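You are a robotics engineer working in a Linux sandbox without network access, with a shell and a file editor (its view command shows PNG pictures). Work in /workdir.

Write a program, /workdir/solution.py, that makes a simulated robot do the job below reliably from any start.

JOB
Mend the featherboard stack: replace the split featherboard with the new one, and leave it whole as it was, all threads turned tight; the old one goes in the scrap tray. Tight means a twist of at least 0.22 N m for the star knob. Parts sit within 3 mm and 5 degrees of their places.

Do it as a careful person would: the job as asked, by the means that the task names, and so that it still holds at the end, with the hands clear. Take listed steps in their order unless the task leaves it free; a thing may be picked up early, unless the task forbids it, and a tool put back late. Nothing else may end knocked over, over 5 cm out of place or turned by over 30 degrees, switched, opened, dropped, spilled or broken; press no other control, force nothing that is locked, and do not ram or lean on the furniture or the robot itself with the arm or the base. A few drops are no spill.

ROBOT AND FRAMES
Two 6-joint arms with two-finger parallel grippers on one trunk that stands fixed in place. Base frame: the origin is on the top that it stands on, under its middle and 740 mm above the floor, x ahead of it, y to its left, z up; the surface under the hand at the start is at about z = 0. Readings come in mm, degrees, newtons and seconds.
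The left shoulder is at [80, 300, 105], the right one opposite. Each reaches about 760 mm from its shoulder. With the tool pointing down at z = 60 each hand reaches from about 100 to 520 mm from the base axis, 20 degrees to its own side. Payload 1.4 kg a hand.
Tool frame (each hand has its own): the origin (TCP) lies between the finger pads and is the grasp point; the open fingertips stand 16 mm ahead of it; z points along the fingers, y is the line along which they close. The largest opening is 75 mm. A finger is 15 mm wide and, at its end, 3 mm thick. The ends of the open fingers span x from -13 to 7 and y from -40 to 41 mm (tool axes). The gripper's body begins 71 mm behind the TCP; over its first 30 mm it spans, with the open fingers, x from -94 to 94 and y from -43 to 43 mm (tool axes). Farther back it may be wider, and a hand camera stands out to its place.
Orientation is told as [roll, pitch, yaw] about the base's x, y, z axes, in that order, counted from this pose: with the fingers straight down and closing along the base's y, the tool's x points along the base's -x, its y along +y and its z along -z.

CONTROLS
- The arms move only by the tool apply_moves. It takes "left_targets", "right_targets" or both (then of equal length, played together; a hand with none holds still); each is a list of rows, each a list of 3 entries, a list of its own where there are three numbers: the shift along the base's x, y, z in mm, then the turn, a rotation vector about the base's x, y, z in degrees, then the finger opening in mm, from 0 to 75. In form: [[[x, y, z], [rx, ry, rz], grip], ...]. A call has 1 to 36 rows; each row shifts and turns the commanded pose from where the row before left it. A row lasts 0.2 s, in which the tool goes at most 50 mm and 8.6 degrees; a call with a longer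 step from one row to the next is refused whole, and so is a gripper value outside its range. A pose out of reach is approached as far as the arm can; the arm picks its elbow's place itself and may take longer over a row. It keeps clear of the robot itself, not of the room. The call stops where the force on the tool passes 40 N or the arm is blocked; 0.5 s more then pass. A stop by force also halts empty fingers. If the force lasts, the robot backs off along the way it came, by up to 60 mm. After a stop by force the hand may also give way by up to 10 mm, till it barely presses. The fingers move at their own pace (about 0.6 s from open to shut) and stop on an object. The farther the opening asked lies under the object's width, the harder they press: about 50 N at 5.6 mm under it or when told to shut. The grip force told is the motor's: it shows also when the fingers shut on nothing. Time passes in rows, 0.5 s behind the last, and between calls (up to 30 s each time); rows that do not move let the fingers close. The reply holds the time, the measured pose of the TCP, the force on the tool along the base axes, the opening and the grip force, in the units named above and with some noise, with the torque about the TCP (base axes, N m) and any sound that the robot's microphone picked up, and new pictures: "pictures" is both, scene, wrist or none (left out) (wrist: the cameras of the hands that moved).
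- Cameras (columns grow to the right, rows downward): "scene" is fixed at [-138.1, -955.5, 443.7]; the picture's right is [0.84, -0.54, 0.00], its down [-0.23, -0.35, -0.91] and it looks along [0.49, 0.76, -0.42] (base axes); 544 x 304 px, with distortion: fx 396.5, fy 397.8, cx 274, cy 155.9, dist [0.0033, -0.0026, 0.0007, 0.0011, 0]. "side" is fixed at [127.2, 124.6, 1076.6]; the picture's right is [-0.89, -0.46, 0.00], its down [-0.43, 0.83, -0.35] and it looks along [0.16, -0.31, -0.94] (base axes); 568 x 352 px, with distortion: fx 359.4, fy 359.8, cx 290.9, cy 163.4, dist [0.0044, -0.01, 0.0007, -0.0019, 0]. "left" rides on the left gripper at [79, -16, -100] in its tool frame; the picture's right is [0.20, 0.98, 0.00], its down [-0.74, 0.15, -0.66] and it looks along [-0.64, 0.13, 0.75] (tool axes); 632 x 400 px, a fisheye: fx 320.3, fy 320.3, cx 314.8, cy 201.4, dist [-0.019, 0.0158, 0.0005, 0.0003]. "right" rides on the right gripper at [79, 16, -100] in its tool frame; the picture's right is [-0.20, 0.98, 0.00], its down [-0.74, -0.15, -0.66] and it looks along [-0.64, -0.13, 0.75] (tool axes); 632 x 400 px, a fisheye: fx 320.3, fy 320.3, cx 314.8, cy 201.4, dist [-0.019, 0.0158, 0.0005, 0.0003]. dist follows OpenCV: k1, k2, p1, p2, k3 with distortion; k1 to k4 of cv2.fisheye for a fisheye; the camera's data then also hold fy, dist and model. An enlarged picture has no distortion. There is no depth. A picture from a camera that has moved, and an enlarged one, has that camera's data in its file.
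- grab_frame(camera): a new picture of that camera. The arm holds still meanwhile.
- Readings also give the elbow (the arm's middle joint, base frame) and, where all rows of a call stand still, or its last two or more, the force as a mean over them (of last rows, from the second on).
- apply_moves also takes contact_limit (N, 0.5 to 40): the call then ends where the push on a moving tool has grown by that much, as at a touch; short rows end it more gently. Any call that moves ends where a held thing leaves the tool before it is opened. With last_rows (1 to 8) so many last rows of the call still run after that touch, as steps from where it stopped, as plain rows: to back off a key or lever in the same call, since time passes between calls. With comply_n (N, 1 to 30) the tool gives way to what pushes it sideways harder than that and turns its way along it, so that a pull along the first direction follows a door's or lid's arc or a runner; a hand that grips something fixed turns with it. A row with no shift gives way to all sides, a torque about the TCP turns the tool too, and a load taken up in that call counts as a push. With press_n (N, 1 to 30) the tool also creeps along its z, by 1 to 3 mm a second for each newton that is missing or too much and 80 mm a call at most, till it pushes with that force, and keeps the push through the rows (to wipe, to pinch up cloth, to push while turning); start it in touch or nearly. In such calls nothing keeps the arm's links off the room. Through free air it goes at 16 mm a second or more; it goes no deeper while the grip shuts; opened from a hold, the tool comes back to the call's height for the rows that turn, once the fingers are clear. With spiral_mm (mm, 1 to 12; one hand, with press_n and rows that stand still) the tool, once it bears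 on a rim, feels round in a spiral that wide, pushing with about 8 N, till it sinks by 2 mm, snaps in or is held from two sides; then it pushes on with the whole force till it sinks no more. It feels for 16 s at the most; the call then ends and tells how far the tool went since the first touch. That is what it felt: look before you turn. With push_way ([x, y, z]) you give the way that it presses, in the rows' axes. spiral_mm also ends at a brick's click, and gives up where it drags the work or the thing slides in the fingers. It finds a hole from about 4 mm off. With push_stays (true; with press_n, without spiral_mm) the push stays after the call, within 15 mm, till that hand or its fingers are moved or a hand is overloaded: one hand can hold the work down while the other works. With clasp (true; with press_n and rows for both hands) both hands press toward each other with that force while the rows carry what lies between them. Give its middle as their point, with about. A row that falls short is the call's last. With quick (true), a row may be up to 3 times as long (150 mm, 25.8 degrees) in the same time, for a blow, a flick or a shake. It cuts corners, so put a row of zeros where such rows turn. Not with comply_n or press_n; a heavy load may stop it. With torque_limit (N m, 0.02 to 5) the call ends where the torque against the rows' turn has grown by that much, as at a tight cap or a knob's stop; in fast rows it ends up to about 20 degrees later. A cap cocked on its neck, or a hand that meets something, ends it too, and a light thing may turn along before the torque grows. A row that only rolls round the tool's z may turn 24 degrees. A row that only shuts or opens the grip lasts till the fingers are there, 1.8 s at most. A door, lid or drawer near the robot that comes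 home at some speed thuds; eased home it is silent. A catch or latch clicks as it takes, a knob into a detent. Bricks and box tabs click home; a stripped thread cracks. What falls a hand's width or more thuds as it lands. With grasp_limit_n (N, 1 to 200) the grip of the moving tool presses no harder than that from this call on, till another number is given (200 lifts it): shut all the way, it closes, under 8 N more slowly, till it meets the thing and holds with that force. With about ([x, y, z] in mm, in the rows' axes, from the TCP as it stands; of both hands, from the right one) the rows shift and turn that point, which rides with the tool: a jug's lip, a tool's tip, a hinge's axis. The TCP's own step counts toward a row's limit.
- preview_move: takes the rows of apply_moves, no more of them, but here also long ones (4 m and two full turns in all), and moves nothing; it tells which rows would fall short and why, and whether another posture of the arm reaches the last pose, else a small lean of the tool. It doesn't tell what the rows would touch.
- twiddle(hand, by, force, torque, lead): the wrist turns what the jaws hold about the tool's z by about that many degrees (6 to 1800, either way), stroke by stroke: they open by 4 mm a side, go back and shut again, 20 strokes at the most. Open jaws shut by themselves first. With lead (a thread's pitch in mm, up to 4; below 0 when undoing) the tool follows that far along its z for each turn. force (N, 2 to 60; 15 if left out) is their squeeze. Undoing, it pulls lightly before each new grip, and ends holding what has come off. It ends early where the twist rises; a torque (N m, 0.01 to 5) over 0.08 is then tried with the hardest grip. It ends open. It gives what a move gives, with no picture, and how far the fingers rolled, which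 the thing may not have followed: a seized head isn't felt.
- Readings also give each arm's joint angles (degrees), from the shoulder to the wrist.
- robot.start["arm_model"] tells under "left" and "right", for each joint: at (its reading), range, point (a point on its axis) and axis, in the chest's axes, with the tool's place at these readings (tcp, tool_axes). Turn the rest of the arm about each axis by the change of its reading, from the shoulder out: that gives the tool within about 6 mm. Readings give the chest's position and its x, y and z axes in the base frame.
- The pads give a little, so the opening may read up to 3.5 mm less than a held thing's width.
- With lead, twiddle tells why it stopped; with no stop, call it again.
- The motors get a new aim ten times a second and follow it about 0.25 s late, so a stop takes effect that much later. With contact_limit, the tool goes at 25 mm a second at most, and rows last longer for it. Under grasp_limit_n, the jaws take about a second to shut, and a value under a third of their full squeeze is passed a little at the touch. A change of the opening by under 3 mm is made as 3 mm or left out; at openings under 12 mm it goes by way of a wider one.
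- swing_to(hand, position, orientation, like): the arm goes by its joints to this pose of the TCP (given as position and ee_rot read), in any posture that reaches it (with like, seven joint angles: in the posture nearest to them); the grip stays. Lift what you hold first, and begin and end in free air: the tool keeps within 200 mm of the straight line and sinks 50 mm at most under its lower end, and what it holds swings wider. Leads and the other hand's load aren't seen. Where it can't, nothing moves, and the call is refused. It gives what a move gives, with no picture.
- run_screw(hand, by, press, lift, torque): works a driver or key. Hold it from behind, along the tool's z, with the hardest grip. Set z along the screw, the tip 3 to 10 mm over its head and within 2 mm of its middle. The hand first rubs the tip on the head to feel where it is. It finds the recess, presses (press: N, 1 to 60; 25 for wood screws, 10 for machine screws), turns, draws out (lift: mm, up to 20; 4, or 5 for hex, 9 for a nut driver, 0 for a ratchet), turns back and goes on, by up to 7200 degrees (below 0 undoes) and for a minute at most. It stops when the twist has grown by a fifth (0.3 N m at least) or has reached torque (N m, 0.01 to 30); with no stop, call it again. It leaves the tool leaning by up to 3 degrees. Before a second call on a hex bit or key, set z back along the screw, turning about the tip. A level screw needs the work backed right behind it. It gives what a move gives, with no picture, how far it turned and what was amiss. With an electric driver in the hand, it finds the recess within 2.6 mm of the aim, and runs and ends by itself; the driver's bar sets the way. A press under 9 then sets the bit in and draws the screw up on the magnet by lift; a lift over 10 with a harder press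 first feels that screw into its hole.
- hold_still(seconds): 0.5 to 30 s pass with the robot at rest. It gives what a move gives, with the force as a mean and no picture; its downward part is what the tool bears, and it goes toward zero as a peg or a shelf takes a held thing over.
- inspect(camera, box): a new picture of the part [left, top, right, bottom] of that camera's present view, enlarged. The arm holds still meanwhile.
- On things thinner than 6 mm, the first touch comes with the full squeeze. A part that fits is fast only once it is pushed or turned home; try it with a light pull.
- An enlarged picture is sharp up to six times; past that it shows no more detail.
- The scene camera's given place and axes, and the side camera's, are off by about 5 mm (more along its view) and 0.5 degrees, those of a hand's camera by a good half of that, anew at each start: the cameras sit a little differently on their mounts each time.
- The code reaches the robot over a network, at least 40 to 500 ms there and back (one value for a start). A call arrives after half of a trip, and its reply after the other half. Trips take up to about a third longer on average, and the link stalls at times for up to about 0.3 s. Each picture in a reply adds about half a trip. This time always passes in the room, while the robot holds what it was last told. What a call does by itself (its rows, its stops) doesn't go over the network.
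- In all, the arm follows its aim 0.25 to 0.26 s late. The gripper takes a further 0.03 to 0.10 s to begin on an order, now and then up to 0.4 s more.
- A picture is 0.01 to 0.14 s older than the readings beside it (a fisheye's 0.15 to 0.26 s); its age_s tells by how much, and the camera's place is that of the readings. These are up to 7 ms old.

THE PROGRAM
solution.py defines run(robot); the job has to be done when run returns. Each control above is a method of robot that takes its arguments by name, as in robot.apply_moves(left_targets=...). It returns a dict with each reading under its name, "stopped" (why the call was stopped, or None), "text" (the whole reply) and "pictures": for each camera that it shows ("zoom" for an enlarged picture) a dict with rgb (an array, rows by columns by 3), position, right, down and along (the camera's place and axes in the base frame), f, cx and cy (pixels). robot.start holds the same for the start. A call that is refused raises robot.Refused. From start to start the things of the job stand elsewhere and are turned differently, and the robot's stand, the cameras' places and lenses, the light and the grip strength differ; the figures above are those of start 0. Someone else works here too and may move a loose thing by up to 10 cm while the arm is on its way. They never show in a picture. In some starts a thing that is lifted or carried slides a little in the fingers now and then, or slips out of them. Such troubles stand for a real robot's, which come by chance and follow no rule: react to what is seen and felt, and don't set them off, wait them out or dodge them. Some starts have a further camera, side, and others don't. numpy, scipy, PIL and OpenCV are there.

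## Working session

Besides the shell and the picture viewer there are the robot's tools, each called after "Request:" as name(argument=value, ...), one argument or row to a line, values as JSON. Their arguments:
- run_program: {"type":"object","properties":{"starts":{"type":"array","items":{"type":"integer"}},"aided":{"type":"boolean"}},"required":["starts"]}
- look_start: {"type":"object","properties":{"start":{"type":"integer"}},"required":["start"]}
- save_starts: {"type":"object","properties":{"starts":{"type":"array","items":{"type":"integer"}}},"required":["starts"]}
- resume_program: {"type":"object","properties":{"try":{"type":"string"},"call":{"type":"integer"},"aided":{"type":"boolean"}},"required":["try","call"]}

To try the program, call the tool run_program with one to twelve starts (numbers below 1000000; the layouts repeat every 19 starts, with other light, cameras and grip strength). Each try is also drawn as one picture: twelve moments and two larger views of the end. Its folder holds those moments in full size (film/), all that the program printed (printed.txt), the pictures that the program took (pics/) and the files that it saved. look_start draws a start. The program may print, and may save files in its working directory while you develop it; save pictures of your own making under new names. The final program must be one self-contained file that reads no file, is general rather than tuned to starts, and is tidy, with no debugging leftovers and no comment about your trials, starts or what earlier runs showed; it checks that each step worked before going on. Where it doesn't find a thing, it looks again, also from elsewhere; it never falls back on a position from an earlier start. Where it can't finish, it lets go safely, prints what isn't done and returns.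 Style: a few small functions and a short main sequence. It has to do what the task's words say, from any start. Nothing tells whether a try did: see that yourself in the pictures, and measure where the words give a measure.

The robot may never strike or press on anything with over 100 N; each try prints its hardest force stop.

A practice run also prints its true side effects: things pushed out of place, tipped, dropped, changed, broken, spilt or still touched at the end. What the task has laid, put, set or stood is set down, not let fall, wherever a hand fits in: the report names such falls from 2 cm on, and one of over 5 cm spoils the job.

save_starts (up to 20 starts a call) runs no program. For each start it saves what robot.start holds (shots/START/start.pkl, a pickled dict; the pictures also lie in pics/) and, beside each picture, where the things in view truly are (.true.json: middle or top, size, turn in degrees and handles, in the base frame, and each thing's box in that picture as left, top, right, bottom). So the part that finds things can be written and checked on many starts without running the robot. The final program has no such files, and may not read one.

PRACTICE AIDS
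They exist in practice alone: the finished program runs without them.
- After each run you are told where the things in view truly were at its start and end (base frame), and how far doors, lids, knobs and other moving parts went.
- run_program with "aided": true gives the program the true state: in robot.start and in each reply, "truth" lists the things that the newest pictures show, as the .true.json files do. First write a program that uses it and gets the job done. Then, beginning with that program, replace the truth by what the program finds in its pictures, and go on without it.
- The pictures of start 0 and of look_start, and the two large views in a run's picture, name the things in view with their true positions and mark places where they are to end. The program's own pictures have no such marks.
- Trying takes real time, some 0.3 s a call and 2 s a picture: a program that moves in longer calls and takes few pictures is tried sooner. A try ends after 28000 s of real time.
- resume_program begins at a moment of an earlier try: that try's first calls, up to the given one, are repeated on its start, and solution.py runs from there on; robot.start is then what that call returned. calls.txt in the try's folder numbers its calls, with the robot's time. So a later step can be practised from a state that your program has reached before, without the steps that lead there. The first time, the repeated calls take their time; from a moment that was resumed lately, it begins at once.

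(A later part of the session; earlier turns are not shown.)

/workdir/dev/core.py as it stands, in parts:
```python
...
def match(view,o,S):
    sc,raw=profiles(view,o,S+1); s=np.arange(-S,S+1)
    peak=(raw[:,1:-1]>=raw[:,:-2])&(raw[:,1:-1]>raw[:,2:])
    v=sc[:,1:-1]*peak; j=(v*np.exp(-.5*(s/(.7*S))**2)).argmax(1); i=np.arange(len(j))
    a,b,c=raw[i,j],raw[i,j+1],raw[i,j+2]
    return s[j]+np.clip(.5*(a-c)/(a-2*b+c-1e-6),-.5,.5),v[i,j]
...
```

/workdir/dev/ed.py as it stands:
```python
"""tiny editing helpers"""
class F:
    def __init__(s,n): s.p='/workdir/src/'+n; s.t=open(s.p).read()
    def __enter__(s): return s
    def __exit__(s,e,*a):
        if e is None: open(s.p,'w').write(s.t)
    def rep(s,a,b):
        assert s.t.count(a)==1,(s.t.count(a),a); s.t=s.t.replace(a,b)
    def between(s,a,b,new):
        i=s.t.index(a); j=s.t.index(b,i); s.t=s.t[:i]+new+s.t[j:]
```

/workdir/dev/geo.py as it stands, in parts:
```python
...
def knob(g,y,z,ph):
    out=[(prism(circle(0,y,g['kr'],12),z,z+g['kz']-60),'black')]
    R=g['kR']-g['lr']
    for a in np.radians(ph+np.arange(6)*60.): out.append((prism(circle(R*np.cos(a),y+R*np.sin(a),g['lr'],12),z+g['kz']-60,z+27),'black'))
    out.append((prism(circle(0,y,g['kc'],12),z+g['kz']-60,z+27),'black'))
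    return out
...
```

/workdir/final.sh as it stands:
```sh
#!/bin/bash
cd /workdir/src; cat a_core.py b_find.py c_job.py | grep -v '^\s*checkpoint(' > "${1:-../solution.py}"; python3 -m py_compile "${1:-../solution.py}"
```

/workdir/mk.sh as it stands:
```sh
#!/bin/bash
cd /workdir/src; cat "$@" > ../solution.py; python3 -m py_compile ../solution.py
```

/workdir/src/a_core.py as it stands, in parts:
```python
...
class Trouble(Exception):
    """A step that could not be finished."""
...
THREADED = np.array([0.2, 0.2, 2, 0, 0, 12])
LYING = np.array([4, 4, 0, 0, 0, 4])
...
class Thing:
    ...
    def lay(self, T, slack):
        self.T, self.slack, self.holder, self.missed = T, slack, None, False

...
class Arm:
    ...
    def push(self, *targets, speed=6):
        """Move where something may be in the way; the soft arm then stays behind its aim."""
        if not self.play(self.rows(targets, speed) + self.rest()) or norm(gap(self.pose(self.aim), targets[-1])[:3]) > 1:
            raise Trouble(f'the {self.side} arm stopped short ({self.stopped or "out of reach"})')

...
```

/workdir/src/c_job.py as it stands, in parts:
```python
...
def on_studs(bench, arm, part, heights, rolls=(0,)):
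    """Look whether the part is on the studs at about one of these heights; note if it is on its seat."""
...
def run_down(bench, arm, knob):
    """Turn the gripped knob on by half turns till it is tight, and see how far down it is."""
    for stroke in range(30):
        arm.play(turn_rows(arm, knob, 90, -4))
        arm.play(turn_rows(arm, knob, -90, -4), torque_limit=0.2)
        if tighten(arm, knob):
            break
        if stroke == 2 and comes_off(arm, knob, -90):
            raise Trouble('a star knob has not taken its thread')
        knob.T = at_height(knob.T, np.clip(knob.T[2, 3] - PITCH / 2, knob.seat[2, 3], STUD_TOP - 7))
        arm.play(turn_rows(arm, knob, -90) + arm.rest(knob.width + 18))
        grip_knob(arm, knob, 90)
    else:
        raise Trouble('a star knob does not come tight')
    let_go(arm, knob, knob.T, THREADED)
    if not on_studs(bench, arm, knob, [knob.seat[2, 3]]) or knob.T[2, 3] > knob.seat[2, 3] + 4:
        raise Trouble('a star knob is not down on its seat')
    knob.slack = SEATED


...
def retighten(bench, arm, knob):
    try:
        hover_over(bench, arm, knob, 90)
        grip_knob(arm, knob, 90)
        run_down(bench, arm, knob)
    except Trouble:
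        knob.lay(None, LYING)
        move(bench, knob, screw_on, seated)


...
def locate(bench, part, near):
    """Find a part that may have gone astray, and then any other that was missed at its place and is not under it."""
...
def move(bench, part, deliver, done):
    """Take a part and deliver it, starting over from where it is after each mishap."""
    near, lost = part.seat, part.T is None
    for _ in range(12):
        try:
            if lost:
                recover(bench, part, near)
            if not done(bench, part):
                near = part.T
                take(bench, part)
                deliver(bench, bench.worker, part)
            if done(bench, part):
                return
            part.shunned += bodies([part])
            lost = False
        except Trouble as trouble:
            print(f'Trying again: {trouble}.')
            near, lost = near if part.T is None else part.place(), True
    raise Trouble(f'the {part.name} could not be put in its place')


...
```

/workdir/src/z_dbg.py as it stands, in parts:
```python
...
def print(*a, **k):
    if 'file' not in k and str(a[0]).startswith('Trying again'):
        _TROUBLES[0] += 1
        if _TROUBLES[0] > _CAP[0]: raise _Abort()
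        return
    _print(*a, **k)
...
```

View /workdir/runs/059_start404/film.png

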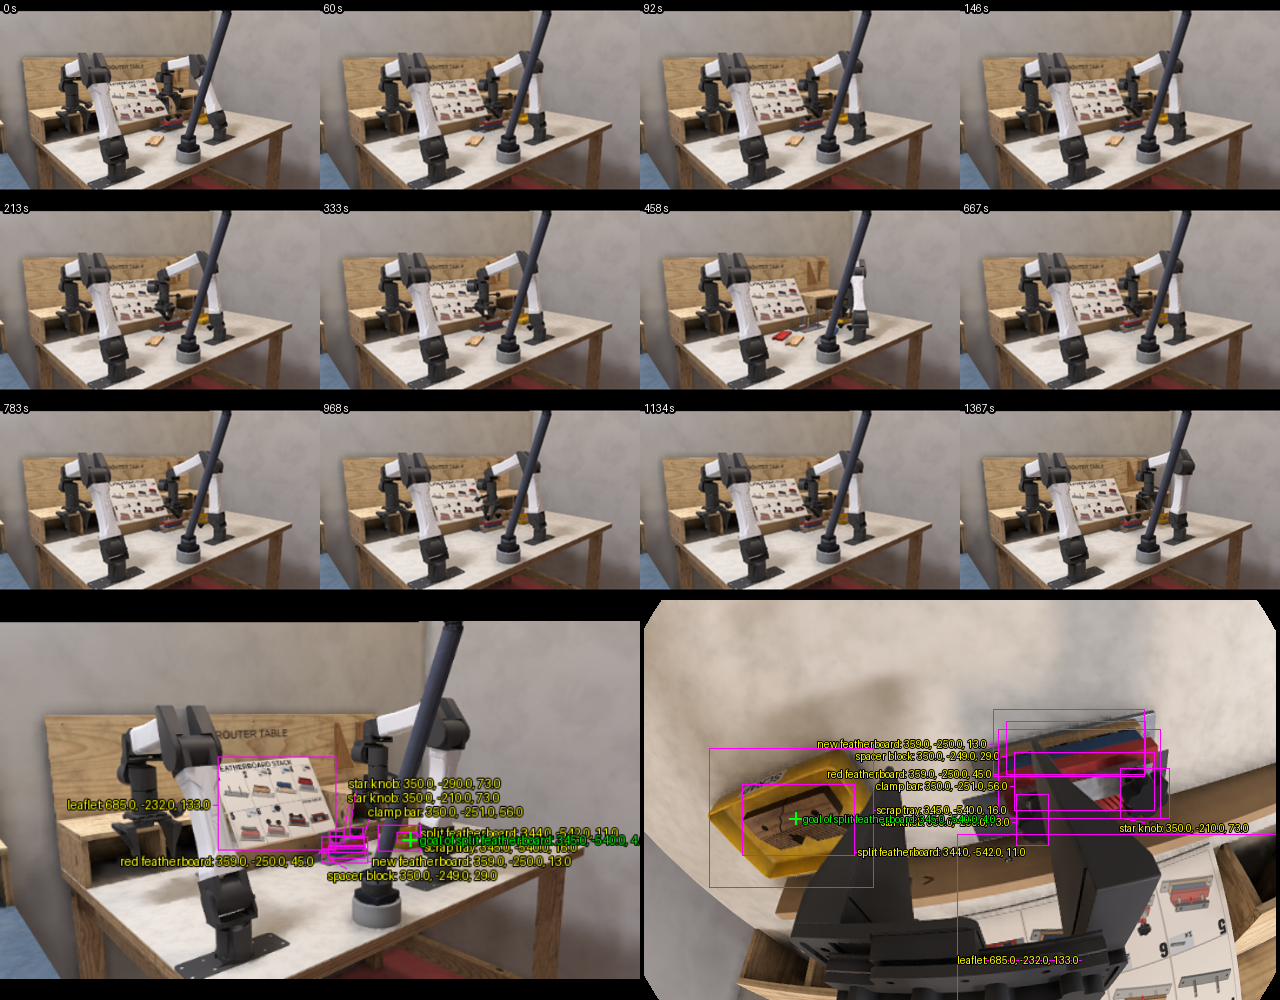

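```bash
cd /workdir && python3 - <<'EOF'
import glob
from PIL import Image
fs=sorted(glob.glob('/workdir/runs/059_start404/pics/*.png'))
fs=[f for f in fs if '/000_' not in f]
calls=[l.split() for l in open('/workdir/runs/059_start404/calls.txt')]
pc=[int(c[0]) for c in calls if c[3]!='apply_moves']
m=dict(zip(pc,fs)); sel=[c for c in pc if 440<c][:1]+[c for c in pc if 540<c<570]+pc[-1:]
print(sel, [m[c][-12:] for c in sel])
W=Image.new('RGB',(4*400,2*400))
for i,c in enumerate(sel[:8]):
    W.paste(Image.open(m[c]).convert('RGB').resize((400,400)),((i%4)*400,(i//4)*400))
W.save('/tmp/m404.png')
EOF
```

```text
[452, 547, 549, 559, 564, 566, 714] ['504_zoom.png', '603_zoom.png', '605_zoom.png', '616_zoom.png', '621_zoom.png', '623_zoom.png', '776_zoom.png']
```

View /tmp/m404.png

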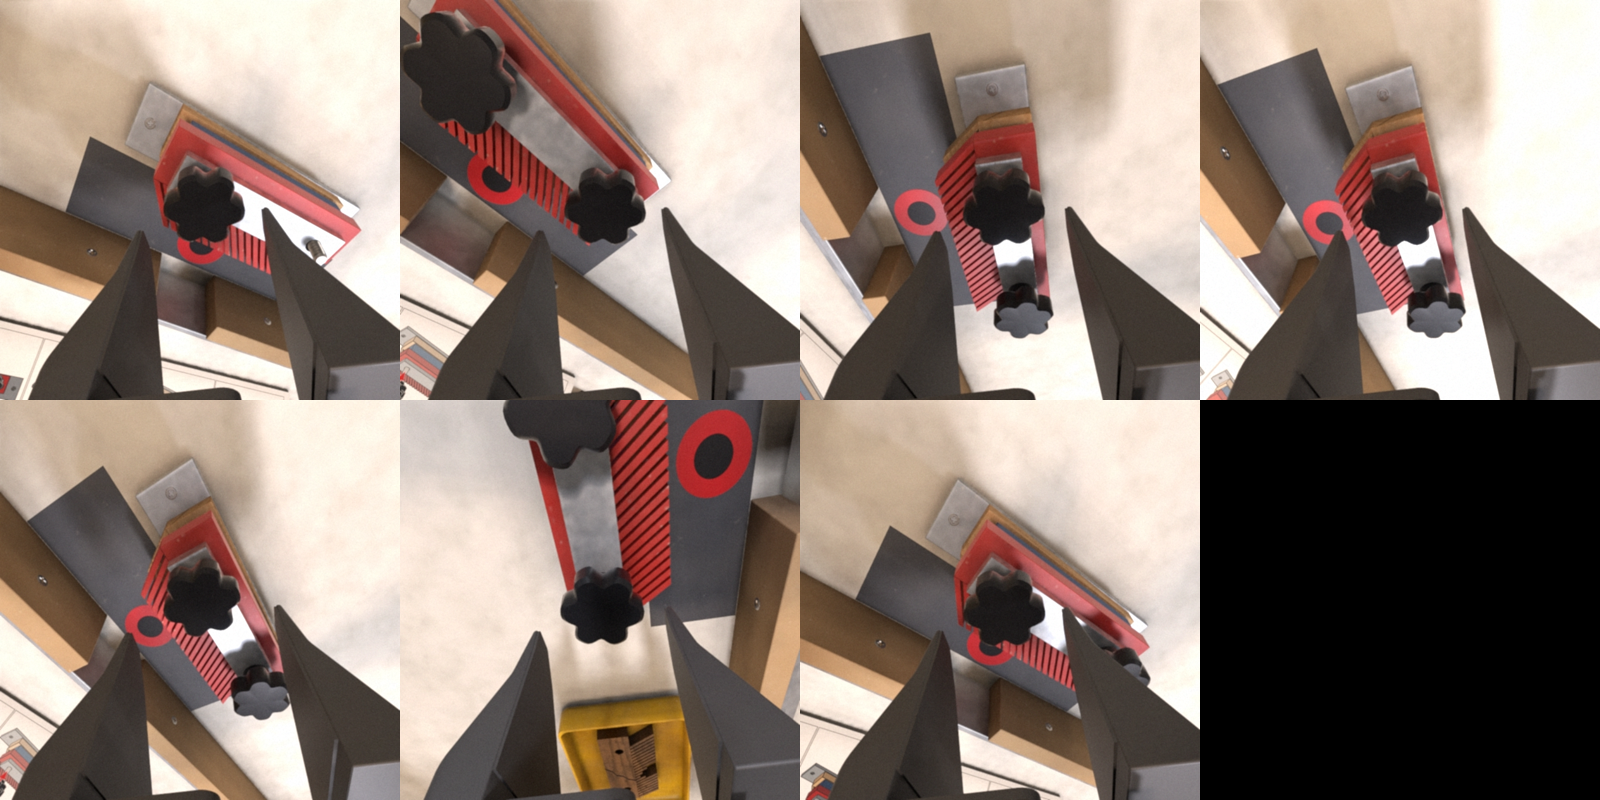

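```bash
cd /workdir && python3 - <<'EOF'
import glob,re,numpy as np
M=[];Z=[];bad=[]
for f in sorted(glob.glob('runs/0[3-5]*/dbg.txt')):
    L=open(f).read().split('\n')
    for i,l in enumerate(L):
        if l.startswith('  tighten True'):
            for k in L[i+1:i+5]:
                m=re.match(r'  identify star knob 1x3 (\w+) ([\d.]+)/(\d+) \((\S+) (\S+) (\S+)',k)
                if m:
                    if m[1]=='True': M.append(float(m[2])); Z.append(float(m[6]))
                    else: bad.append((f,k))
                    break
print(len(M),len(bad)); print(np.percentile(M,[0,1,5,25,50])); print(np.percentile(Z,[0,1,5,50,95,99,100])); print(*bad[:10],sep='\n')
EOF
./mk.sh a_core.py b_find.py c_job.py z_dbg.py
```

```text
93 0
[0.6    0.6368 0.71   0.76   0.8   ]
[58.6   58.6   58.8   59.6   60.18  60.508 60.6  ]
```

Request:
run_program(
  starts=[404,409,401],
  aided=true,
)

```text
start 404: the program ran to its end; ended at 1382 s after 735 calls; force stops 0; side effects: none; picture: runs/060_start404/film.png
truly, at the start (base frame, mm): new featherboard middle [254.0, -32.0, 7.0], turned -57.0 degrees; spacer block middle [350.0, -250.0, 29.0], turned -90.0 degrees; red featherboard middle [359.0, -250.0, 45.0], turned -90.0 degrees; clamp bar middle [350.0, -250.0, 56.0], turned -90.0 degrees; star knob middle [350.0, -210.0, 73.0], turned -90.0 degrees; star knob middle [350.0, -290.0, 73.0], turned -90.0 degrees; split featherboard middle [359.0, -250.0, 13.0], turned -90.0 degrees; scrap tray top [345.0, -540.0, 4.0], turned -90.0 degrees; scrap tray middle [345.0, -540.0, 16.0], turned -90.0 degrees; leaflet middle [685.0, -232.0, 133.0], turned -86.0 degrees
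truly, at the end (base frame, mm): new featherboard middle [359.0, -250.0, 13.0], turned -91.0 degrees; spacer block middle [350.0, -249.0, 29.0], turned -90.0 degrees; red featherboard middle [359.0, -250.0, 45.0], turned -90.0 degrees; clamp bar middle [350.0, -250.0, 56.0], turned -90.0 degrees; star knob middle [350.0, -210.0, 73.0], turned -109.0 degrees; star knob middle [350.0, -290.0, 73.0], turned -171.0 degrees; split featherboard middle [344.0, -541.0, 11.0], turned -90.0 degrees; scrap tray top [345.0, -540.0, 4.0], turned -90.0 degrees; scrap tray middle [345.0, -540.0, 16.0], turned -90.0 degrees; leaflet middle [685.0, -232.0, 133.0], turned -86.0 degrees
The stack is mended and the split featherboard is in the scrap tray.

start 409: the program ran to its end; ended at 1086 s after 589 calls; force stops 0; side effects: none; picture: runs/060_start409/film.png
truly, at the start (base frame, mm): new featherboard middle [211.0, -80.0, 7.0], turned -166.0 degrees; spacer block middle [350.0, -200.0, 29.0], turned -90.0 degrees; red featherboard middle [359.0, -200.0, 45.0], turned -90.0 degrees; clamp bar middle [350.0, -200.0, 56.0], turned -90.0 degrees; star knob middle [350.0, -160.0, 73.0], turned -90.0 degrees; star knob middle [350.0, -240.0, 73.0], turned -90.0 degrees; split featherboard middle [359.0, -200.0, 13.0], turned -90.0 degrees; scrap tray top [345.0, -490.0, 4.0], turned -90.0 degrees; scrap tray middle [345.0, -490.0, 16.0], turned -90.0 degrees; leaflet middle [663.0, -190.0, 133.0], turned -81.0 degrees
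truly, at the end (base frame, mm): new featherboard middle [359.0, -200.0, 13.0], turned -90.0 degrees; spacer block middle [350.0, -200.0, 29.0], turned -90.0 degrees; red featherboard middle [359.0, -200.0, 45.0], turned -90.0 degrees; clamp bar middle [350.0, -200.0, 56.0], turned -90.0 degrees; star knob middle [350.0, -160.0, 73.0], turned 77.0 degrees; star knob middle [350.0, -240.0, 73.0], turned -119.0 degrees; split featherboard middle [345.0, -490.0, 11.0], turned -90.0 degrees; scrap tray top [345.0, -490.0, 4.0], turned -90.0 degrees; scrap tray middle [345.0, -490.0, 16.0], turned -90.0 degrees; leaflet middle [663.0, -190.0, 133.0], turned -81.0 degrees
The stack is mended and the split featherboard is in the scrap tray.

start 401: the program ran to its end; ended at 1119 s after 575 calls; force stops 0; side effects: none; picture: runs/060_start401/film.png
truly, at the start (base frame, mm): new featherboard middle [221.0, -143.0, 7.0], turned 63.0 degrees; spacer block middle [350.0, -200.0, 29.0], turned -90.0 degrees; red featherboard middle [359.0, -200.0, 45.0], turned -90.0 degrees; clamp bar middle [350.0, -200.0, 56.0], turned -90.0 degrees; star knob middle [350.0, -160.0, 73.0], turned -90.0 degrees; star knob middle [350.0, -240.0, 73.0], turned -90.0 degrees; split featherboard middle [359.0, -200.0, 13.0], turned -90.0 degrees; scrap tray top [345.0, -490.0, 4.0], turned -90.0 degrees; scrap tray middle [345.0, -490.0, 16.0], turned -90.0 degrees; leaflet middle [653.0, -214.0, 133.0], turned -92.0 degrees
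truly, at the end (base frame, mm): new featherboard middle [359.0, -199.0, 13.0], turned -90.0 degrees; spacer block middle [350.0, -201.0, 29.0], turned -90.0 degrees; red featherboard middle [359.0, -200.0, 45.0], turned -90.0 degrees; clamp bar middle [351.0, -201.0, 56.0], turned -90.0 degrees; star knob middle [350.0, -160.0, 73.0], turned 80.0 degrees; star knob middle [350.0, -240.0, 73.0], turned -117.0 degrees; split featherboard middle [346.0, -491.0, 11.0], turned -90.0 degrees; scrap tray top [345.0, -490.0, 4.0], turned -90.0 degrees; scrap tray middle [345.0, -490.0, 16.0], turned -90.0 degrees; leaflet middle [653.0, -214.0, 133.0], turned -92.0 degrees
The stack is mended and the split featherboard is in the scrap tray.
```

```bash
cd /workdir && grep -nE "identify|tighten|^!|^> (retighten|unscrew|screw_on|locate)" runs/060_start404/dbg.txt | cut -c1-170 | tail -32; grep -E "look" runs/060_start404/dbg.txt | tail -14 | cut -c1-260
```

```text
8:  identify scrap tray 1x2 False 0.00/0 None   TRUE (-5 -290 16 yaw 0 tilt 0)
11:  identify scrap tray 2x3 True 0.85/202 (-6.7 -288.5 0.0 0.0 0.0 178.9) tilt 0  
15:  identify new featherboard 1x9 False 0.00/0 None   TRUE (-96 218 7 yaw 33 tilt 0)
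18:  identify new featherboard 2x13 True 1.00/407 (-104.6 213.6 0.0 0.0 0.0 32.6) tilt 0  
19:  identify new featherboard 2x4 True 0.92/406 (-103.5 213.8 0.0 0.0 0.0 32.6) tilt 0  
23:> unscrew star knob (-0.0 -40.0 60.2 0.0 0.0 0.9) c23 t42.3
32:> unscrew star knob (0.1 40.0 59.4 0.0 0.0 -0.3) c98 t202.3
98:  identify new featherboard 1x1 True 1.07/153 (-0.2 0.5 6.5 -0.1 0.0 -0.5) tilt 0  
112:  identify spacer 1x1 True 0.98/143 (-0.1 0.8 20.0 -0.1 0.0 0.2) tilt 0  
126:  identify red featherboard 1x1 True 1.10/155 (0.3 -0.6 38.3 -0.5 0.2 -0.2) tilt 1  
140:  identify clamp bar 1x1 True 0.93/128 (0.5 0.1 53.2 -0.0 0.3 -0.3) tilt 0  
147:> screw_on star knob (-159.2 -140.1 41.4 -0.1 0.1 -59.6) c369 t623.3
154:  tighten True 0.64 z 61.1 c469
157:  identify star knob 1x3 True 0.82/85 (-0.1 -39.9 59.8 0.0 0.0 24.6) tilt 0  
164:> screw_on star knob (-90.0 -128.7 39.7 -0.0 0.5 -30.4) c485 t846.5
169:  tighten True 0.56 z 60.0 c562
172:  identify star knob 1x3 True 0.78/88 (0.1 40.0 59.8 0.0 0.0 40.3) tilt 0  
174:> retighten star knob (-0.2 -39.9 59.8 0.0 0.0 24.6) c565 t1029.9
176:  tighten True 0.62 z 59.8 c573
179:  identify star knob 1x3 False 0.00/0 (-0.1 -40.1 59.8 0.0 0.0 21.7)   TRUE (0 40 73 yaw -20 tilt 0) (0 -40 73 yaw 142 tilt 0)
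181:> locate star knob  c579 t1047.7
184:  identify star knob 1x9 True 0.82/84 (-0.0 -40.1 60.1 0.0 0.0 -38.0) tilt 0  
186:> unscrew star knob (-0.0 -40.1 60.1 0.0 0.0 -38.0) c581 t1049.5
189:> screw_on star knob (-2.7 -40.1 83.4 -0.7 0.8 -44.5) c649 t1194.3
194:  tighten True 0.61 z 60.0 c728
197:  identify star knob 1x3 True 0.76/80 (-0.0 -40.0 59.9 0.0 0.0 -21.9) tilt 0  
  look 82 c479 r (-88.9 -129.9 48.5 -120.6 0.0 -0.2) moved (0.0 0.2 0.1) [knob 0.83/83]
  look 83 c482 r (-88.2 -130.3 33.4 -120.7 -0.0 0.2) moved (0.2 0.0 0.0) [knob 0.79/81]
  look 84 c485 r (-89.5 -128.8 64.2 -120.5 0.0 -0.5) moved (0.1 -0.0 0.0) [tray 0.62/26] [old 1.00/17] [*knob 0.92/62]
  look 85 c487 r (-0.6 37.8 107.1 106.7 -0.0 0.6) moved (-1.1 -1.2 -1.5) [st 0.86/288] [red 0.86/71] [bar 0.95/57] [knob 0.80/25] [*knob 0.86/63]
  look 86 c489 r (-0.3 39.8 104.4 107.2 -0.0 0.2) moved (-0.1 -0.1 -0.0) [st 0.87/291] [red 0.82/71] [bar 0.98/60] [knob 0.78/23] [*knob 0.89/64]
  look 87 c565 r (-0.3 39.1 117.7 55.7 1.2 0.2) moved (0.6 0.7 -0.4) [st 0.89/293] [sp 0.95/41] [red 0.91/78] [bar 0.85/46] [knob 0.62/50] [knob 0.76/85 (0.0 -0.0 -0.4 22.1)]
  look 88 c567 r (-1.2 -39.1 116.1 92.4 -0.1 0.2) moved (-0.9 0.4 0.6) [st 0.91/349] [new 0.94/16] [red 0.83/95] [bar 0.75/48] [knob 0.62/88] [knob 0.90/83]
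  look 89 c576 r (-0.3 -40.1 117.0 89.0 0.4 0.8) moved (0.4 -0.0 0.1) [st 0.91/346] [new 1.00/16] [red 0.81/91] [bar 0.76/50] [knob 0.59/88 (-0.0 0.0 0.0 -3.0)] [knob 0.91/82]
  look 90 c581 r (-0.8 -40.5 125.1 72.5 -0.0 -0.0) moved (-0.1 0.1 -0.0) [st 0.91/411] [new 0.87/15] [red 0.80/55] [bar 0.50/66] [knob 0.77/61]
  look 91 c583 r (0.1 -41.8 115.6 -87.5 0.0 -0.1) moved (-0.1 -1.8 0.3) [st 0.86/226] [tray 0.56/36] [old 0.71/99 (-2.3 0.4 0.0 -1.0)] [red 0.91/58] [bar 1.00/33] [knob 0.85/85] [knob 0.78/23]
  look 92 c649 r (-2.4 -40.5 108.7 91.3 -0.3 1.0) moved (-0.3 0.9 -0.3) [st 0.88/360] [new 0.94/16] [red 0.87/69] [bar 0.82/67] [knob 0.96/77] [*knob 0.67/55 (0.3 -0.2 0.0 5.8)]
  look 93 c651 r (-1.5 -40.4 109.7 91.7 -0.4 0.4) moved (-0.3 0.2 0.0) [st 0.88/366] [new 0.94/17] [red 0.88/68] [bar 0.80/70] [knob 0.93/76] [*knob 0.60/55]
  look 94 c653 r (-0.8 -40.2 106.6 91.7 -0.4 0.2) moved (-0.1 -0.1 0.1) [st 0.86/373] [new 1.00/18] [red 0.84/69] [bar 0.80/71] [knob 0.95/77] [*knob 0.59/56]
  look 95 c731 r (-0.6 -39.3 117.9 50.8 0.6 0.2) moved (0.8 0.2 -0.3) [st 0.93/405] [new 0.95/22] [sp 0.97/32] [red 0.92/84] [bar 0.70/44] [knob 0.76/80 (-0.0 0.0 -0.1 21.6)]
```

```bash
cd /workdir && python3 - <<'EOF'
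import sys; sys.path.insert(0,'dev')
from ed import F
with F('c_job.py') as f:
    f.rep("""    if not on_studs(bench, arm, knob, [knob.seat[2, 3]]) or knob.T[2, 3] > knob.seat[2, 3] + 4:
""","""    if not on_studs(bench, arm, knob, [knob.seat[2, 3]]):
        locate(bench, knob, knob.seat)
    if knob.slack is not THREADED or knob.T[2, 3] > knob.seat[2, 3] + 4:
""")
    f.rep("""    except Trouble:
        knob.lay(None, LYING)
""","""    except Trouble as trouble:
        print(f'Trying again: {trouble}.')
        knob.lay(None, LYING)
""")
with F('a_core.py') as f:
    f.rep("""            raise Trouble(f'the {self.side} arm stopped short ({self.stopped or "out of reach"})')""","""            raise Trouble(self.stopped or f'the {self.side} arm stopped short')""")
EOF
./mk.sh a_core.py b_find.py c_job.py z_dbg.py
```

```text
(no output)
```

Request:
run_program(
  starts=[404,410,411,412,413,414,415,416,417,418,419,420],
  aided=true,
)

```text
start 404: the program ran to its end; ended at 1066 s after 585 calls; force stops 0; side effects: none; picture: runs/061_start404/film.png
truly, at the start (base frame, mm): new featherboard middle [254.0, -32.0, 7.0], turned -57.0 degrees; spacer block middle [350.0, -250.0, 29.0], turned -90.0 degrees; red featherboard middle [359.0, -250.0, 45.0], turned -90.0 degrees; clamp bar middle [350.0, -250.0, 56.0], turned -90.0 degrees; star knob middle [350.0, -210.0, 73.0], turned -90.0 degrees; star knob middle [350.0, -290.0, 73.0], turned -90.0 degrees; split featherboard middle [359.0, -250.0, 13.0], turned -90.0 degrees; scrap tray top [345.0, -540.0, 4.0], turned -90.0 degrees; scrap tray middle [345.0, -540.0, 16.0], turned -90.0 degrees; leaflet middle [685.0, -232.0, 133.0], turned -86.0 degrees
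truly, at the end (base frame, mm): new featherboard middle [358.0, -249.0, 13.0], turned -90.0 degrees; spacer block middle [350.0, -249.0, 29.0], turned -90.0 degrees; red featherboard middle [359.0, -250.0, 45.0], turned -90.0 degrees; clamp bar middle [351.0, -251.0, 56.0], turned -90.0 degrees; star knob middle [350.0, -210.0, 73.0], turned -109.0 degrees; star knob middle [350.0, -290.0, 73.0], turned 50.0 degrees; split featherboard middle [343.0, -542.0, 11.0], turned -90.0 degrees; scrap tray top [345.0, -540.0, 4.0], turned -90.0 degrees; scrap tray middle [345.0, -540.0, 16.0], turned -90.0 degrees; leaflet middle [685.0, -232.0, 133.0], turned -86.0 degrees
The stack is mended and the split featherboard is in the scrap tray.

start 410: the program ran to its end; ended at 1162 s after 610 calls; force stops 0; side effects: none; picture: runs/061_start410/film.png
truly, at the start (base frame, mm): new featherboard middle [321.0, 16.0, 7.0], turned 137.0 degrees; spacer block middle [350.0, -250.0, 29.0], turned -90.0 degrees; red featherboard middle [359.0, -250.0, 45.0], turned -90.0 degrees; clamp bar middle [350.0, -250.0, 56.0], turned -90.0 degrees; star knob middle [350.0, -210.0, 73.0], turned -90.0 degrees; star knob middle [350.0, -290.0, 73.0], turned -90.0 degrees; split featherboard middle [359.0, -250.0, 13.0], turned -90.0 degrees; scrap tray top [345.0, -540.0, 4.0], turned -90.0 degrees; leaflet middle [656.0, -239.0, 133.0], turned -92.0 degrees; scrap tray middle [345.0, -540.0, 16.0], turned -90.0 degrees
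truly, at the end (base frame, mm): new featherboard middle [359.0, -250.0, 13.0], turned -90.0 degrees; spacer block middle [351.0, -250.0, 29.0], turned -90.0 degrees; red featherboard middle [359.0, -250.0, 45.0], turned -90.0 degrees; clamp bar middle [350.0, -249.0, 56.0], turned -90.0 degrees; star knob middle [350.0, -210.0, 73.0], turned 69.0 degrees; star knob middle [350.0, -290.0, 73.0], turned -129.0 degrees; split featherboard middle [344.0, -539.0, 11.0], turned -90.0 degrees; scrap tray top [345.0, -540.0, 4.0], turned -90.0 degrees; scrap tray middle [345.0, -540.0, 16.0], turned -90.0 degrees; leaflet middle [656.0, -239.0, 133.0], turned -92.0 degrees
The stack is mended and the split featherboard is in the scrap tray.

start 411: the program ran to its end; ended at 1151 s after 549 calls; force stops 0; side effects: none; picture: runs/061_start411/film.png
truly, at the start (base frame, mm): new featherboard middle [261.0, -4.0, 7.0], turned -178.0 degrees; spacer block middle [350.0, -300.0, 29.0], turned -90.0 degrees; red featherboard middle [359.0, -300.0, 45.0], turned -90.0 degrees; clamp bar middle [350.0, -300.0, 56.0], turned -90.0 degrees; star knob middle [350.0, -260.0, 73.0], turned -90.0 degrees; star knob middle [350.0, -340.0, 73.0], turned -90.0 degrees; split featherboard middle [359.0, -300.0, 13.0], turned -90.0 degrees; scrap tray top [345.0, -590.0, 4.0], turned -90.0 degrees; leaflet middle [686.0, -339.0, 133.0], turned -89.0 degrees; scrap tray middle [345.0, -590.0, 16.0], turned -90.0 degrees
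truly, at the end (base frame, mm): new featherboard middle [359.0, -299.0, 13.0], turned -90.0 degrees; spacer block middle [351.0, -299.0, 29.0], turned -90.0 degrees; red featherboard middle [359.0, -299.0, 45.0], turned -90.0 degrees; clamp bar middle [350.0, -300.0, 56.0], turned -90.0 degrees; star knob middle [350.0, -260.0, 73.0], turned 62.0 degrees; star knob middle [350.0, -340.0, 73.0], turned -138.0 degrees; split featherboard middle [345.0, -592.0, 11.0], turned -90.0 degrees; scrap tray top [345.0, -590.0, 4.0], turned -90.0 degrees; scrap tray middle [345.0, -590.0, 16.0], turned -90.0 degrees; leaflet middle [686.0, -339.0, 133.0], turned -89.0 degrees
The stack is mended and the split featherboard is in the scrap tray.

start 412: the program ran to its end; ended at 1126 s after 588 calls; force stops 0; side effects: none; picture: runs/061_start412/film.png
truly, at the start (base frame, mm): new featherboard middle [211.0, -59.0, 7.0], turned 168.0 degrees; spacer block middle [350.0, -250.0, 29.0], turned -90.0 degrees; red featherboard middle [359.0, -250.0, 45.0], turned -90.0 degrees; clamp bar middle [350.0, -250.0, 56.0], turned -90.0 degrees; star knob middle [350.0, -210.0, 73.0], turned -90.0 degrees; star knob middle [350.0, -290.0, 73.0], turned -90.0 degrees; split featherboard middle [359.0, -250.0, 13.0], turned -90.0 degrees; scrap tray top [345.0, -540.0, 4.0], turned -90.0 degrees; scrap tray middle [345.0, -540.0, 16.0], turned -90.0 degrees; leaflet middle [693.0, -254.0, 133.0], turned -91.0 degrees
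truly, at the end (base frame, mm): new featherboard middle [359.0, -249.0, 13.0], turned -90.0 degrees; spacer block middle [350.0, -250.0, 29.0], turned -90.0 degrees; red featherboard middle [359.0, -250.0, 45.0], turned -90.0 degrees; clamp bar middle [350.0, -250.0, 56.0], turned -90.0 degrees; star knob middle [350.0, -210.0, 73.0], turned 69.0 degrees; star knob middle [350.0, -290.0, 73.0], turned -127.0 degrees; split featherboard middle [344.0, -540.0, 11.0], turned -90.0 degrees; scrap tray top [345.0, -540.0, 4.0], turned -90.0 degrees; scrap tray middle [345.0, -540.0, 16.0], turned -90.0 degrees; leaflet middle [693.0, -254.0, 133.0], turned -91.0 degrees
The stack is mended and the split featherboard is in the scrap tray.

start 413: the program ran to its end; ended at 1089 s after 561 calls; force stops 0; side effects: none; picture: runs/061_start413/film.png
truly, at the start (base frame, mm): new featherboard middle [261.0, -29.0, 7.0], turned 80.0 degrees; spacer block middle [350.0, -250.0, 29.0], turned -90.0 degrees; red featherboard middle [359.0, -250.0, 45.0], turned -90.0 degrees; clamp bar middle [350.0, -250.0, 56.0], turned -90.0 degrees; star knob middle [350.0, -210.0, 73.0], turned -90.0 degrees; star knob middle [350.0, -290.0, 73.0], turned -90.0 degrees; split featherboard middle [359.0, -250.0, 13.0], turned -90.0 degrees; scrap tray top [345.0, -540.0, 4.0], turned -90.0 degrees; scrap tray middle [345.0, -540.0, 16.0], turned -90.0 degrees; leaflet middle [677.0, -248.0, 133.0], turned -97.0 degrees
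truly, at the end (base frame, mm): new featherboard middle [359.0, -249.0, 13.0], turned -90.0 degrees; spacer block middle [351.0, -249.0, 29.0], turned -90.0 degrees; red featherboard middle [359.0, -250.0, 45.0], turned -90.0 degrees; clamp bar middle [350.0, -251.0, 56.0], turned -90.0 degrees; star knob middle [350.0, -210.0, 73.0], turned 69.0 degrees; star knob middle [350.0, -290.0, 73.0], turned -137.0 degrees; split featherboard middle [345.0, -540.0, 11.0], turned -90.0 degrees; scrap tray top [345.0, -540.0, 4.0], turned -90.0 degrees; scrap tray middle [345.0, -540.0, 16.0], turned -90.0 degrees; leaflet middle [677.0, -248.0, 133.0], turned -97.0 degrees
The stack is mended and the split featherboard is in the scrap tray.

start 414: the program ran to its end; ended at 1039 s after 574 calls; force stops 0; side effects: none; picture: runs/061_start414/film.png
truly, at the start (base frame, mm): new featherboard middle [372.0, 81.0, 7.0], turned 85.0 degrees; spacer block middle [350.0, -200.0, 29.0], turned -90.0 degrees; red featherboard middle [359.0, -200.0, 45.0], turned -90.0 degrees; clamp bar middle [350.0, -200.0, 56.0], turned -90.0 degrees; star knob middle [350.0, -160.0, 73.0], turned -90.0 degrees; star knob middle [350.0, -240.0, 73.0], turned -90.0 degrees; split featherboard middle [359.0, -200.0, 13.0], turned -90.0 degrees; scrap tray top [345.0, -490.0, 4.0], turned -90.0 degrees; scrap tray middle [345.0, -490.0, 16.0], turned -90.0 degrees; leaflet middle [688.0, -183.0, 133.0], turned -87.0 degrees
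truly, at the end (base frame, mm): new featherboard middle [359.0, -199.0, 13.0], turned -90.0 degrees; spacer block middle [350.0, -201.0, 29.0], turned -90.0 degrees; red featherboard middle [360.0, -200.0, 45.0], turned -90.0 degrees; clamp bar middle [351.0, -201.0, 56.0], turned -90.0 degrees; star knob middle [350.0, -160.0, 73.0], turned -134.0 degrees; star knob middle [350.0, -240.0, 73.0], turned -119.0 degrees; split featherboard middle [346.0, -493.0, 11.0], turned 90.0 degrees; scrap tray top [345.0, -490.0, 4.0], turned -90.0 degrees; scrap tray middle [345.0, -490.0, 16.0], turned -90.0 degrees; leaflet middle [688.0, -183.0, 133.0], turned -87.0 degrees
The stack is mended and the split featherboard is in the scrap tray.

start 415: the program ran to its end; ended at 1140 s after 564 calls; force stops 0; side effects: none; picture: runs/061_start415/film.png
truly, at the start (base frame, mm): new featherboard middle [279.0, -52.0, 7.0], turned -48.0 degrees; spacer block middle [350.0, -250.0, 29.0], turned -90.0 degrees; red featherboard middle [359.0, -250.0, 45.0], turned -90.0 degrees; clamp bar middle [350.0, -250.0, 56.0], turned -90.0 degrees; star knob middle [350.0, -210.0, 73.0], turned -90.0 degrees; star knob middle [350.0, -290.0, 73.0], turned -90.0 degrees; split featherboard middle [359.0, -250.0, 13.0], turned -90.0 degrees; scrap tray top [345.0, -540.0, 4.0], turned -90.0 degrees; scrap tray middle [345.0, -540.0, 16.0], turned -90.0 degrees; leaflet middle [680.0, -215.0, 133.0], turned -92.0 degrees
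truly, at the end (base frame, mm): new featherboard middle [359.0, -250.0, 13.0], turned -90.0 degrees; spacer block middle [350.0, -251.0, 29.0], turned -90.0 degrees; red featherboard middle [359.0, -249.0, 45.0], turned -90.0 degrees; clamp bar middle [351.0, -251.0, 56.0], turned -90.0 degrees; star knob middle [350.0, -210.0, 73.0], turned 72.0 degrees; star knob middle [350.0, -290.0, 73.0], turned -129.0 degrees; split featherboard middle [344.0, -540.0, 11.0], turned -90.0 degrees; scrap tray top [345.0, -540.0, 4.0], turned -90.0 degrees; scrap tray middle [345.0, -540.0, 16.0], turned -90.0 degrees; leaflet middle [680.0, -215.0, 133.0], turned -92.0 degrees
The stack is mended and the split featherboard is in the scrap tray.

start 416: the program ran to its end; ended at 1043 s after 567 calls; force stops 0; side effects: none; picture: runs/061_start416/film.png
truly, at the start (base frame, mm): new featherboard middle [274.0, 57.0, 7.0], turned -12.0 degrees; spacer block middle [350.0, -250.0, 29.0], turned -90.0 degrees; red featherboard middle [359.0, -250.0, 45.0], turned -90.0 degrees; clamp bar middle [350.0, -250.0, 56.0], turned -90.0 degrees; star knob middle [350.0, -210.0, 73.0], turned -90.0 degrees; star knob middle [350.0, -290.0, 73.0], turned -90.0 degrees; split featherboard middle [359.0, -250.0, 13.0], turned -90.0 degrees; scrap tray top [345.0, -540.0, 4.0], turned -90.0 degrees; leaflet middle [666.0, -265.0, 133.0], turned -98.0 degrees; scrap tray middle [345.0, -540.0, 16.0], turned -90.0 degrees
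truly, at the end (base frame, mm): new featherboard middle [359.0, -249.0, 13.0], turned -90.0 degrees; spacer block middle [351.0, -250.0, 29.0], turned -90.0 degrees; red featherboard middle [359.0, -250.0, 45.0], turned -90.0 degrees; clamp bar middle [350.0, -251.0, 56.0], turned -90.0 degrees; star knob middle [350.0, -210.0, 73.0], turned 70.0 degrees; star knob middle [350.0, -290.0, 73.0], turned -101.0 degrees; split featherboard middle [345.0, -541.0, 11.0], turned -90.0 degrees; scrap tray top [345.0, -540.0, 4.0], turned -90.0 degrees; scrap tray middle [345.0, -540.0, 16.0], turned -90.0 degrees; leaflet middle [666.0, -265.0, 133.0], turned -98.0 degrees
The stack is mended and the split featherboard is in the scrap tray.

start 417: the program ran to its end; ended at 997 s after 541 calls; force stops 0; side effects: none; picture: runs/061_start417/film.png
truly, at the start (base frame, mm): new featherboard middle [194.0, -142.0, 7.0], turned 34.0 degrees; spacer block middle [350.0, -250.0, 29.0], turned -90.0 degrees; red featherboard middle [359.0, -250.0, 45.0], turned -90.0 degrees; clamp bar middle [350.0, -250.0, 56.0], turned -90.0 degrees; star knob middle [350.0, -210.0, 73.0], turned -90.0 degrees; star knob middle [350.0, -290.0, 73.0], turned -90.0 degrees; split featherboard middle [359.0, -250.0, 13.0], turned -90.0 degrees; scrap tray top [345.0, -540.0, 4.0], turned -90.0 degrees; leaflet middle [668.0, -273.0, 133.0], turned -89.0 degrees; scrap tray middle [345.0, -540.0, 16.0], turned -90.0 degrees
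truly, at the end (base frame, mm): new featherboard middle [359.0, -250.0, 13.0], turned -90.0 degrees; spacer block middle [350.0, -250.0, 29.0], turned -90.0 degrees; red featherboard middle [359.0, -249.0, 45.0], turned -90.0 degrees; clamp bar middle [350.0, -250.0, 56.0], turned -90.0 degrees; star knob middle [350.0, -210.0, 73.0], turned 72.0 degrees; star knob middle [350.0, -290.0, 73.0], turned -127.0 degrees; split featherboard middle [345.0, -539.0, 11.0], turned -90.0 degrees; scrap tray top [345.0, -540.0, 4.0], turned -90.0 degrees; scrap tray middle [345.0, -540.0, 16.0], turned -90.0 degrees; leaflet middle [668.0, -273.0, 133.0], turned -89.0 degrees
The stack is mended and the split featherboard is in the scrap tray.

start 418: the program ran to its end; ended at 1070 s after 553 calls; force stops 0; side effects: none; picture: runs/061_start418/film.png
truly, at the start (base frame, mm): new featherboard middle [327.0, -47.0, 7.0], turned -3.0 degrees; spacer block middle [350.0, -250.0, 29.0], turned -90.0 degrees; red featherboard middle [359.0, -250.0, 45.0], turned -90.0 degrees; clamp bar middle [350.0, -250.0, 56.0], turned -90.0 degrees; star knob middle [350.0, -210.0, 73.0], turned -90.0 degrees; star knob middle [350.0, -290.0, 73.0], turned -90.0 degrees; split featherboard middle [359.0, -250.0, 13.0], turned -90.0 degrees; scrap tray top [345.0, -540.0, 4.0], turned -90.0 degrees; scrap tray middle [345.0, -540.0, 16.0], turned -90.0 degrees; leaflet middle [706.0, -225.0, 133.0], turned -88.0 degrees
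truly, at the end (base frame, mm): new featherboard middle [359.0, -250.0, 13.0], turned -90.0 degrees; spacer block middle [351.0, -250.0, 29.0], turned -90.0 degrees; red featherboard middle [360.0, -249.0, 45.0], turned -90.0 degrees; clamp bar middle [351.0, -251.0, 56.0], turned -90.0 degrees; star knob middle [350.0, -210.0, 73.0], turned 70.0 degrees; star knob middle [350.0, -290.0, 73.0], turned -129.0 degrees; split featherboard middle [342.0, -542.0, 11.0], turned -90.0 degrees; scrap tray top [345.0, -540.0, 4.0], turned -90.0 degrees; scrap tray middle [345.0, -540.0, 16.0], turned -90.0 degrees; leaflet middle [706.0, -225.0, 133.0], turned -88.0 degrees
The stack is mended and the split featherboard is in the scrap tray.

start 419: the program ran to its end; ended at 1183 s after 550 calls; force stops 0; side effects: none; picture: runs/061_start419/film.png
truly, at the start (base frame, mm): new featherboard middle [259.0, -264.0, 7.0], turned 99.0 degrees; spacer block middle [350.0, -250.0, 29.0], turned -90.0 degrees; red featherboard middle [359.0, -250.0, 45.0], turned -90.0 degrees; clamp bar middle [350.0, -250.0, 56.0], turned -90.0 degrees; star knob middle [350.0, -210.0, 73.0], turned -90.0 degrees; star knob middle [350.0, -290.0, 73.0], turned -90.0 degrees; split featherboard middle [359.0, -250.0, 13.0], turned -90.0 degrees; scrap tray top [345.0, -540.0, 4.0], turned -90.0 degrees; scrap tray middle [345.0, -540.0, 16.0], turned -90.0 degrees; leaflet middle [703.0, -261.0, 133.0], turned -89.0 degrees
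truly, at the end (base frame, mm): new featherboard middle [360.0, -250.0, 13.0], turned -90.0 degrees; spacer block middle [350.0, -250.0, 29.0], turned -90.0 degrees; red featherboard middle [360.0, -250.0, 45.0], turned -90.0 degrees; clamp bar middle [350.0, -251.0, 56.0], turned -90.0 degrees; star knob middle [350.0, -210.0, 73.0], turned 71.0 degrees; star knob middle [350.0, -290.0, 73.0], turned -126.0 degrees; split featherboard middle [344.0, -541.0, 11.0], turned -90.0 degrees; scrap tray top [345.0, -540.0, 4.0], turned -90.0 degrees; scrap tray middle [345.0, -540.0, 16.0], turned -90.0 degrees; leaflet middle [703.0, -261.0, 133.0], turned -89.0 degrees
The stack is mended and the split featherboard is in the scrap tray.

start 420: the program ran to its end; ended at 1147 s after 552 calls; force stops 0; side effects: none; picture: runs/061_start420/film.png
truly, at the start (base frame, mm): new featherboard middle [221.0, -143.0, 7.0], turned 63.0 degrees; spacer block middle [350.0, -200.0, 29.0], turned -90.0 degrees; red featherboard middle [359.0, -200.0, 45.0], turned -90.0 degrees; clamp bar middle [350.0, -200.0, 56.0], turned -90.0 degrees; star knob middle [350.0, -160.0, 73.0], turned -90.0 degrees; star knob middle [350.0, -240.0, 73.0], turned -90.0 degrees; split featherboard middle [359.0, -200.0, 13.0], turned -90.0 degrees; scrap tray top [345.0, -490.0, 4.0], turned -90.0 degrees; scrap tray middle [345.0, -490.0, 16.0], turned -90.0 degrees; leaflet middle [653.0, -214.0, 133.0], turned -92.0 degrees
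truly, at the end (base frame, mm): new featherboard middle [359.0, -200.0, 13.0], turned -90.0 degrees; spacer block middle [350.0, -201.0, 29.0], turned -90.0 degrees; red featherboard middle [360.0, -200.0, 45.0], turned -90.0 degrees; clamp bar middle [351.0, -201.0, 56.0], turned -90.0 degrees; star knob middle [350.0, -160.0, 73.0], turned 77.0 degrees; star knob middle [350.0, -240.0, 73.0], turned -122.0 degrees; split featherboard middle [346.0, -491.0, 11.0], turned -89.0 degrees; scrap tray top [345.0, -490.0, 4.0], turned -90.0 degrees; scrap tray middle [345.0, -490.0, 16.0], turned -90.0 degrees; leaflet middle [653.0, -214.0, 133.0], turned -92.0 degrees
The stack is mended and the split featherboard is in the scrap tray.
```

```bash
cd /workdir; for d in runs/061_*; do echo "== ${d#runs/}: $(grep -E '^! (park|pick|stack|scrap|screw_on|unscrew|retighten)' $d/dbg.txt | cut -c1-70 | tr '\n' '|') tight: $(grep 'tighten True' $d/dbg.txt | awk '{printf "%s ", $3}')"; done; grep -E "identify star|^> (retighten|locate|unscrew)" runs/061_start404/dbg.txt | cut -c1-120 | tail -7; ./final.sh; diff final_v2.py solution.py
```

```text
== 061_start404: ! pick: the clamp bar slipped out| tight: 0.55 0.66 0.59 
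== 061_start410: ! stack: the new featherboard slipped out| tight: 0.6 0.57 0.81 
== 061_start411:  tight: 0.65 0.59 0.59 
== 061_start412:  tight: 0.72 0.57 0.55 
== 061_start413:  tight: 0.62 0.58 0.71 
== 061_start414:  tight: 0.63 0.62 0.57 
== 061_start415:  tight: 0.71 0.58 0.62 
== 061_start416:  tight: 0.58 0.63 0.7 
== 061_start417:  tight: 0.63 0.55 0.56 
== 061_start418:  tight: 0.58 0.57 0.64 
== 061_start419:  tight: 0.55 0.55 0.69 
== 061_start420:  tight: 0.56 0.62 0.55 
  identify star knob 1x5 False 0.00/0 (0.7 -39.7 80.4 0.2 -0.0 2.6)   TRUE (-90 -131 13 yaw 149 tilt 0) (1 -42 96 yaw -1
  identify star knob 1x3 True 0.80/81 (-0.0 -39.9 59.9 0.0 0.0 26.5) tilt 0  
  identify star knob 1x3 True 0.77/87 (0.0 40.0 59.8 0.0 0.0 -19.3) tilt 0  
> retighten star knob (-0.1 -40.1 59.9 0.0 0.0 26.6) c569 t1044.0
  identify star knob 1x3 False 0.00/0 (-0.1 -40.1 59.9 0.0 0.0 26.6)   TRUE (0 40 73 yaw -19 tilt 0) (0 -40 73 yaw 140 t
> locate star knob (-0.1 -40.1 59.9 0.0 0.0 26.6) c581 t1057.9
  identify star knob 1x9 True 0.79/84 (-0.0 -40.1 59.8 0.0 0.0 20.2) tilt 0  
631c631
<             raise Trouble(f'the {self.side} arm stopped short ({self.stopped or "out of reach"})')
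---
>             raise Trouble(self.stopped or f'the {self.side} arm stopped short')
1521c1521,1523
<     if not on_studs(bench, arm, knob, [knob.seat[2, 3]]) or knob.T[2, 3] > knob.seat[2, 3] + 4:
---
>     if not on_studs(bench, arm, knob, [knob.seat[2, 3]]):
>         locate(bench, knob, knob.seat)
>     if knob.slack is not THREADED or knob.T[2, 3] > knob.seat[2, 3] + 4:
1539c1541,1542
<     except Trouble:
---
>     except Trouble as trouble:
>         print(f'Trying again: {trouble}.')
```

```bash
cd /workdir && cp solution.py final_v3.py && grep -nE "checkpoint|truth|open\(|pickle|_START|_p\(|imwrite" solution.py; tail -16 solution.py
```

```text
            back_off(arm)
            retire(bench, arm)


def run(robot):
    bench = Bench(robot)
    try:
        mend(bench)
        print('The stack is mended and the split featherboard is in the scrap tray.')
    except Trouble as trouble:
        print(f'Not done: {trouble}.')
        for part in bench.parts:
            if part.T is None or not (scrapped if part is bench.split and bench.tray.T is not None else seated)(bench, part):
                print(f'The {part.name} is not in its place.')
    finally:
        clear_hands(bench)
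```

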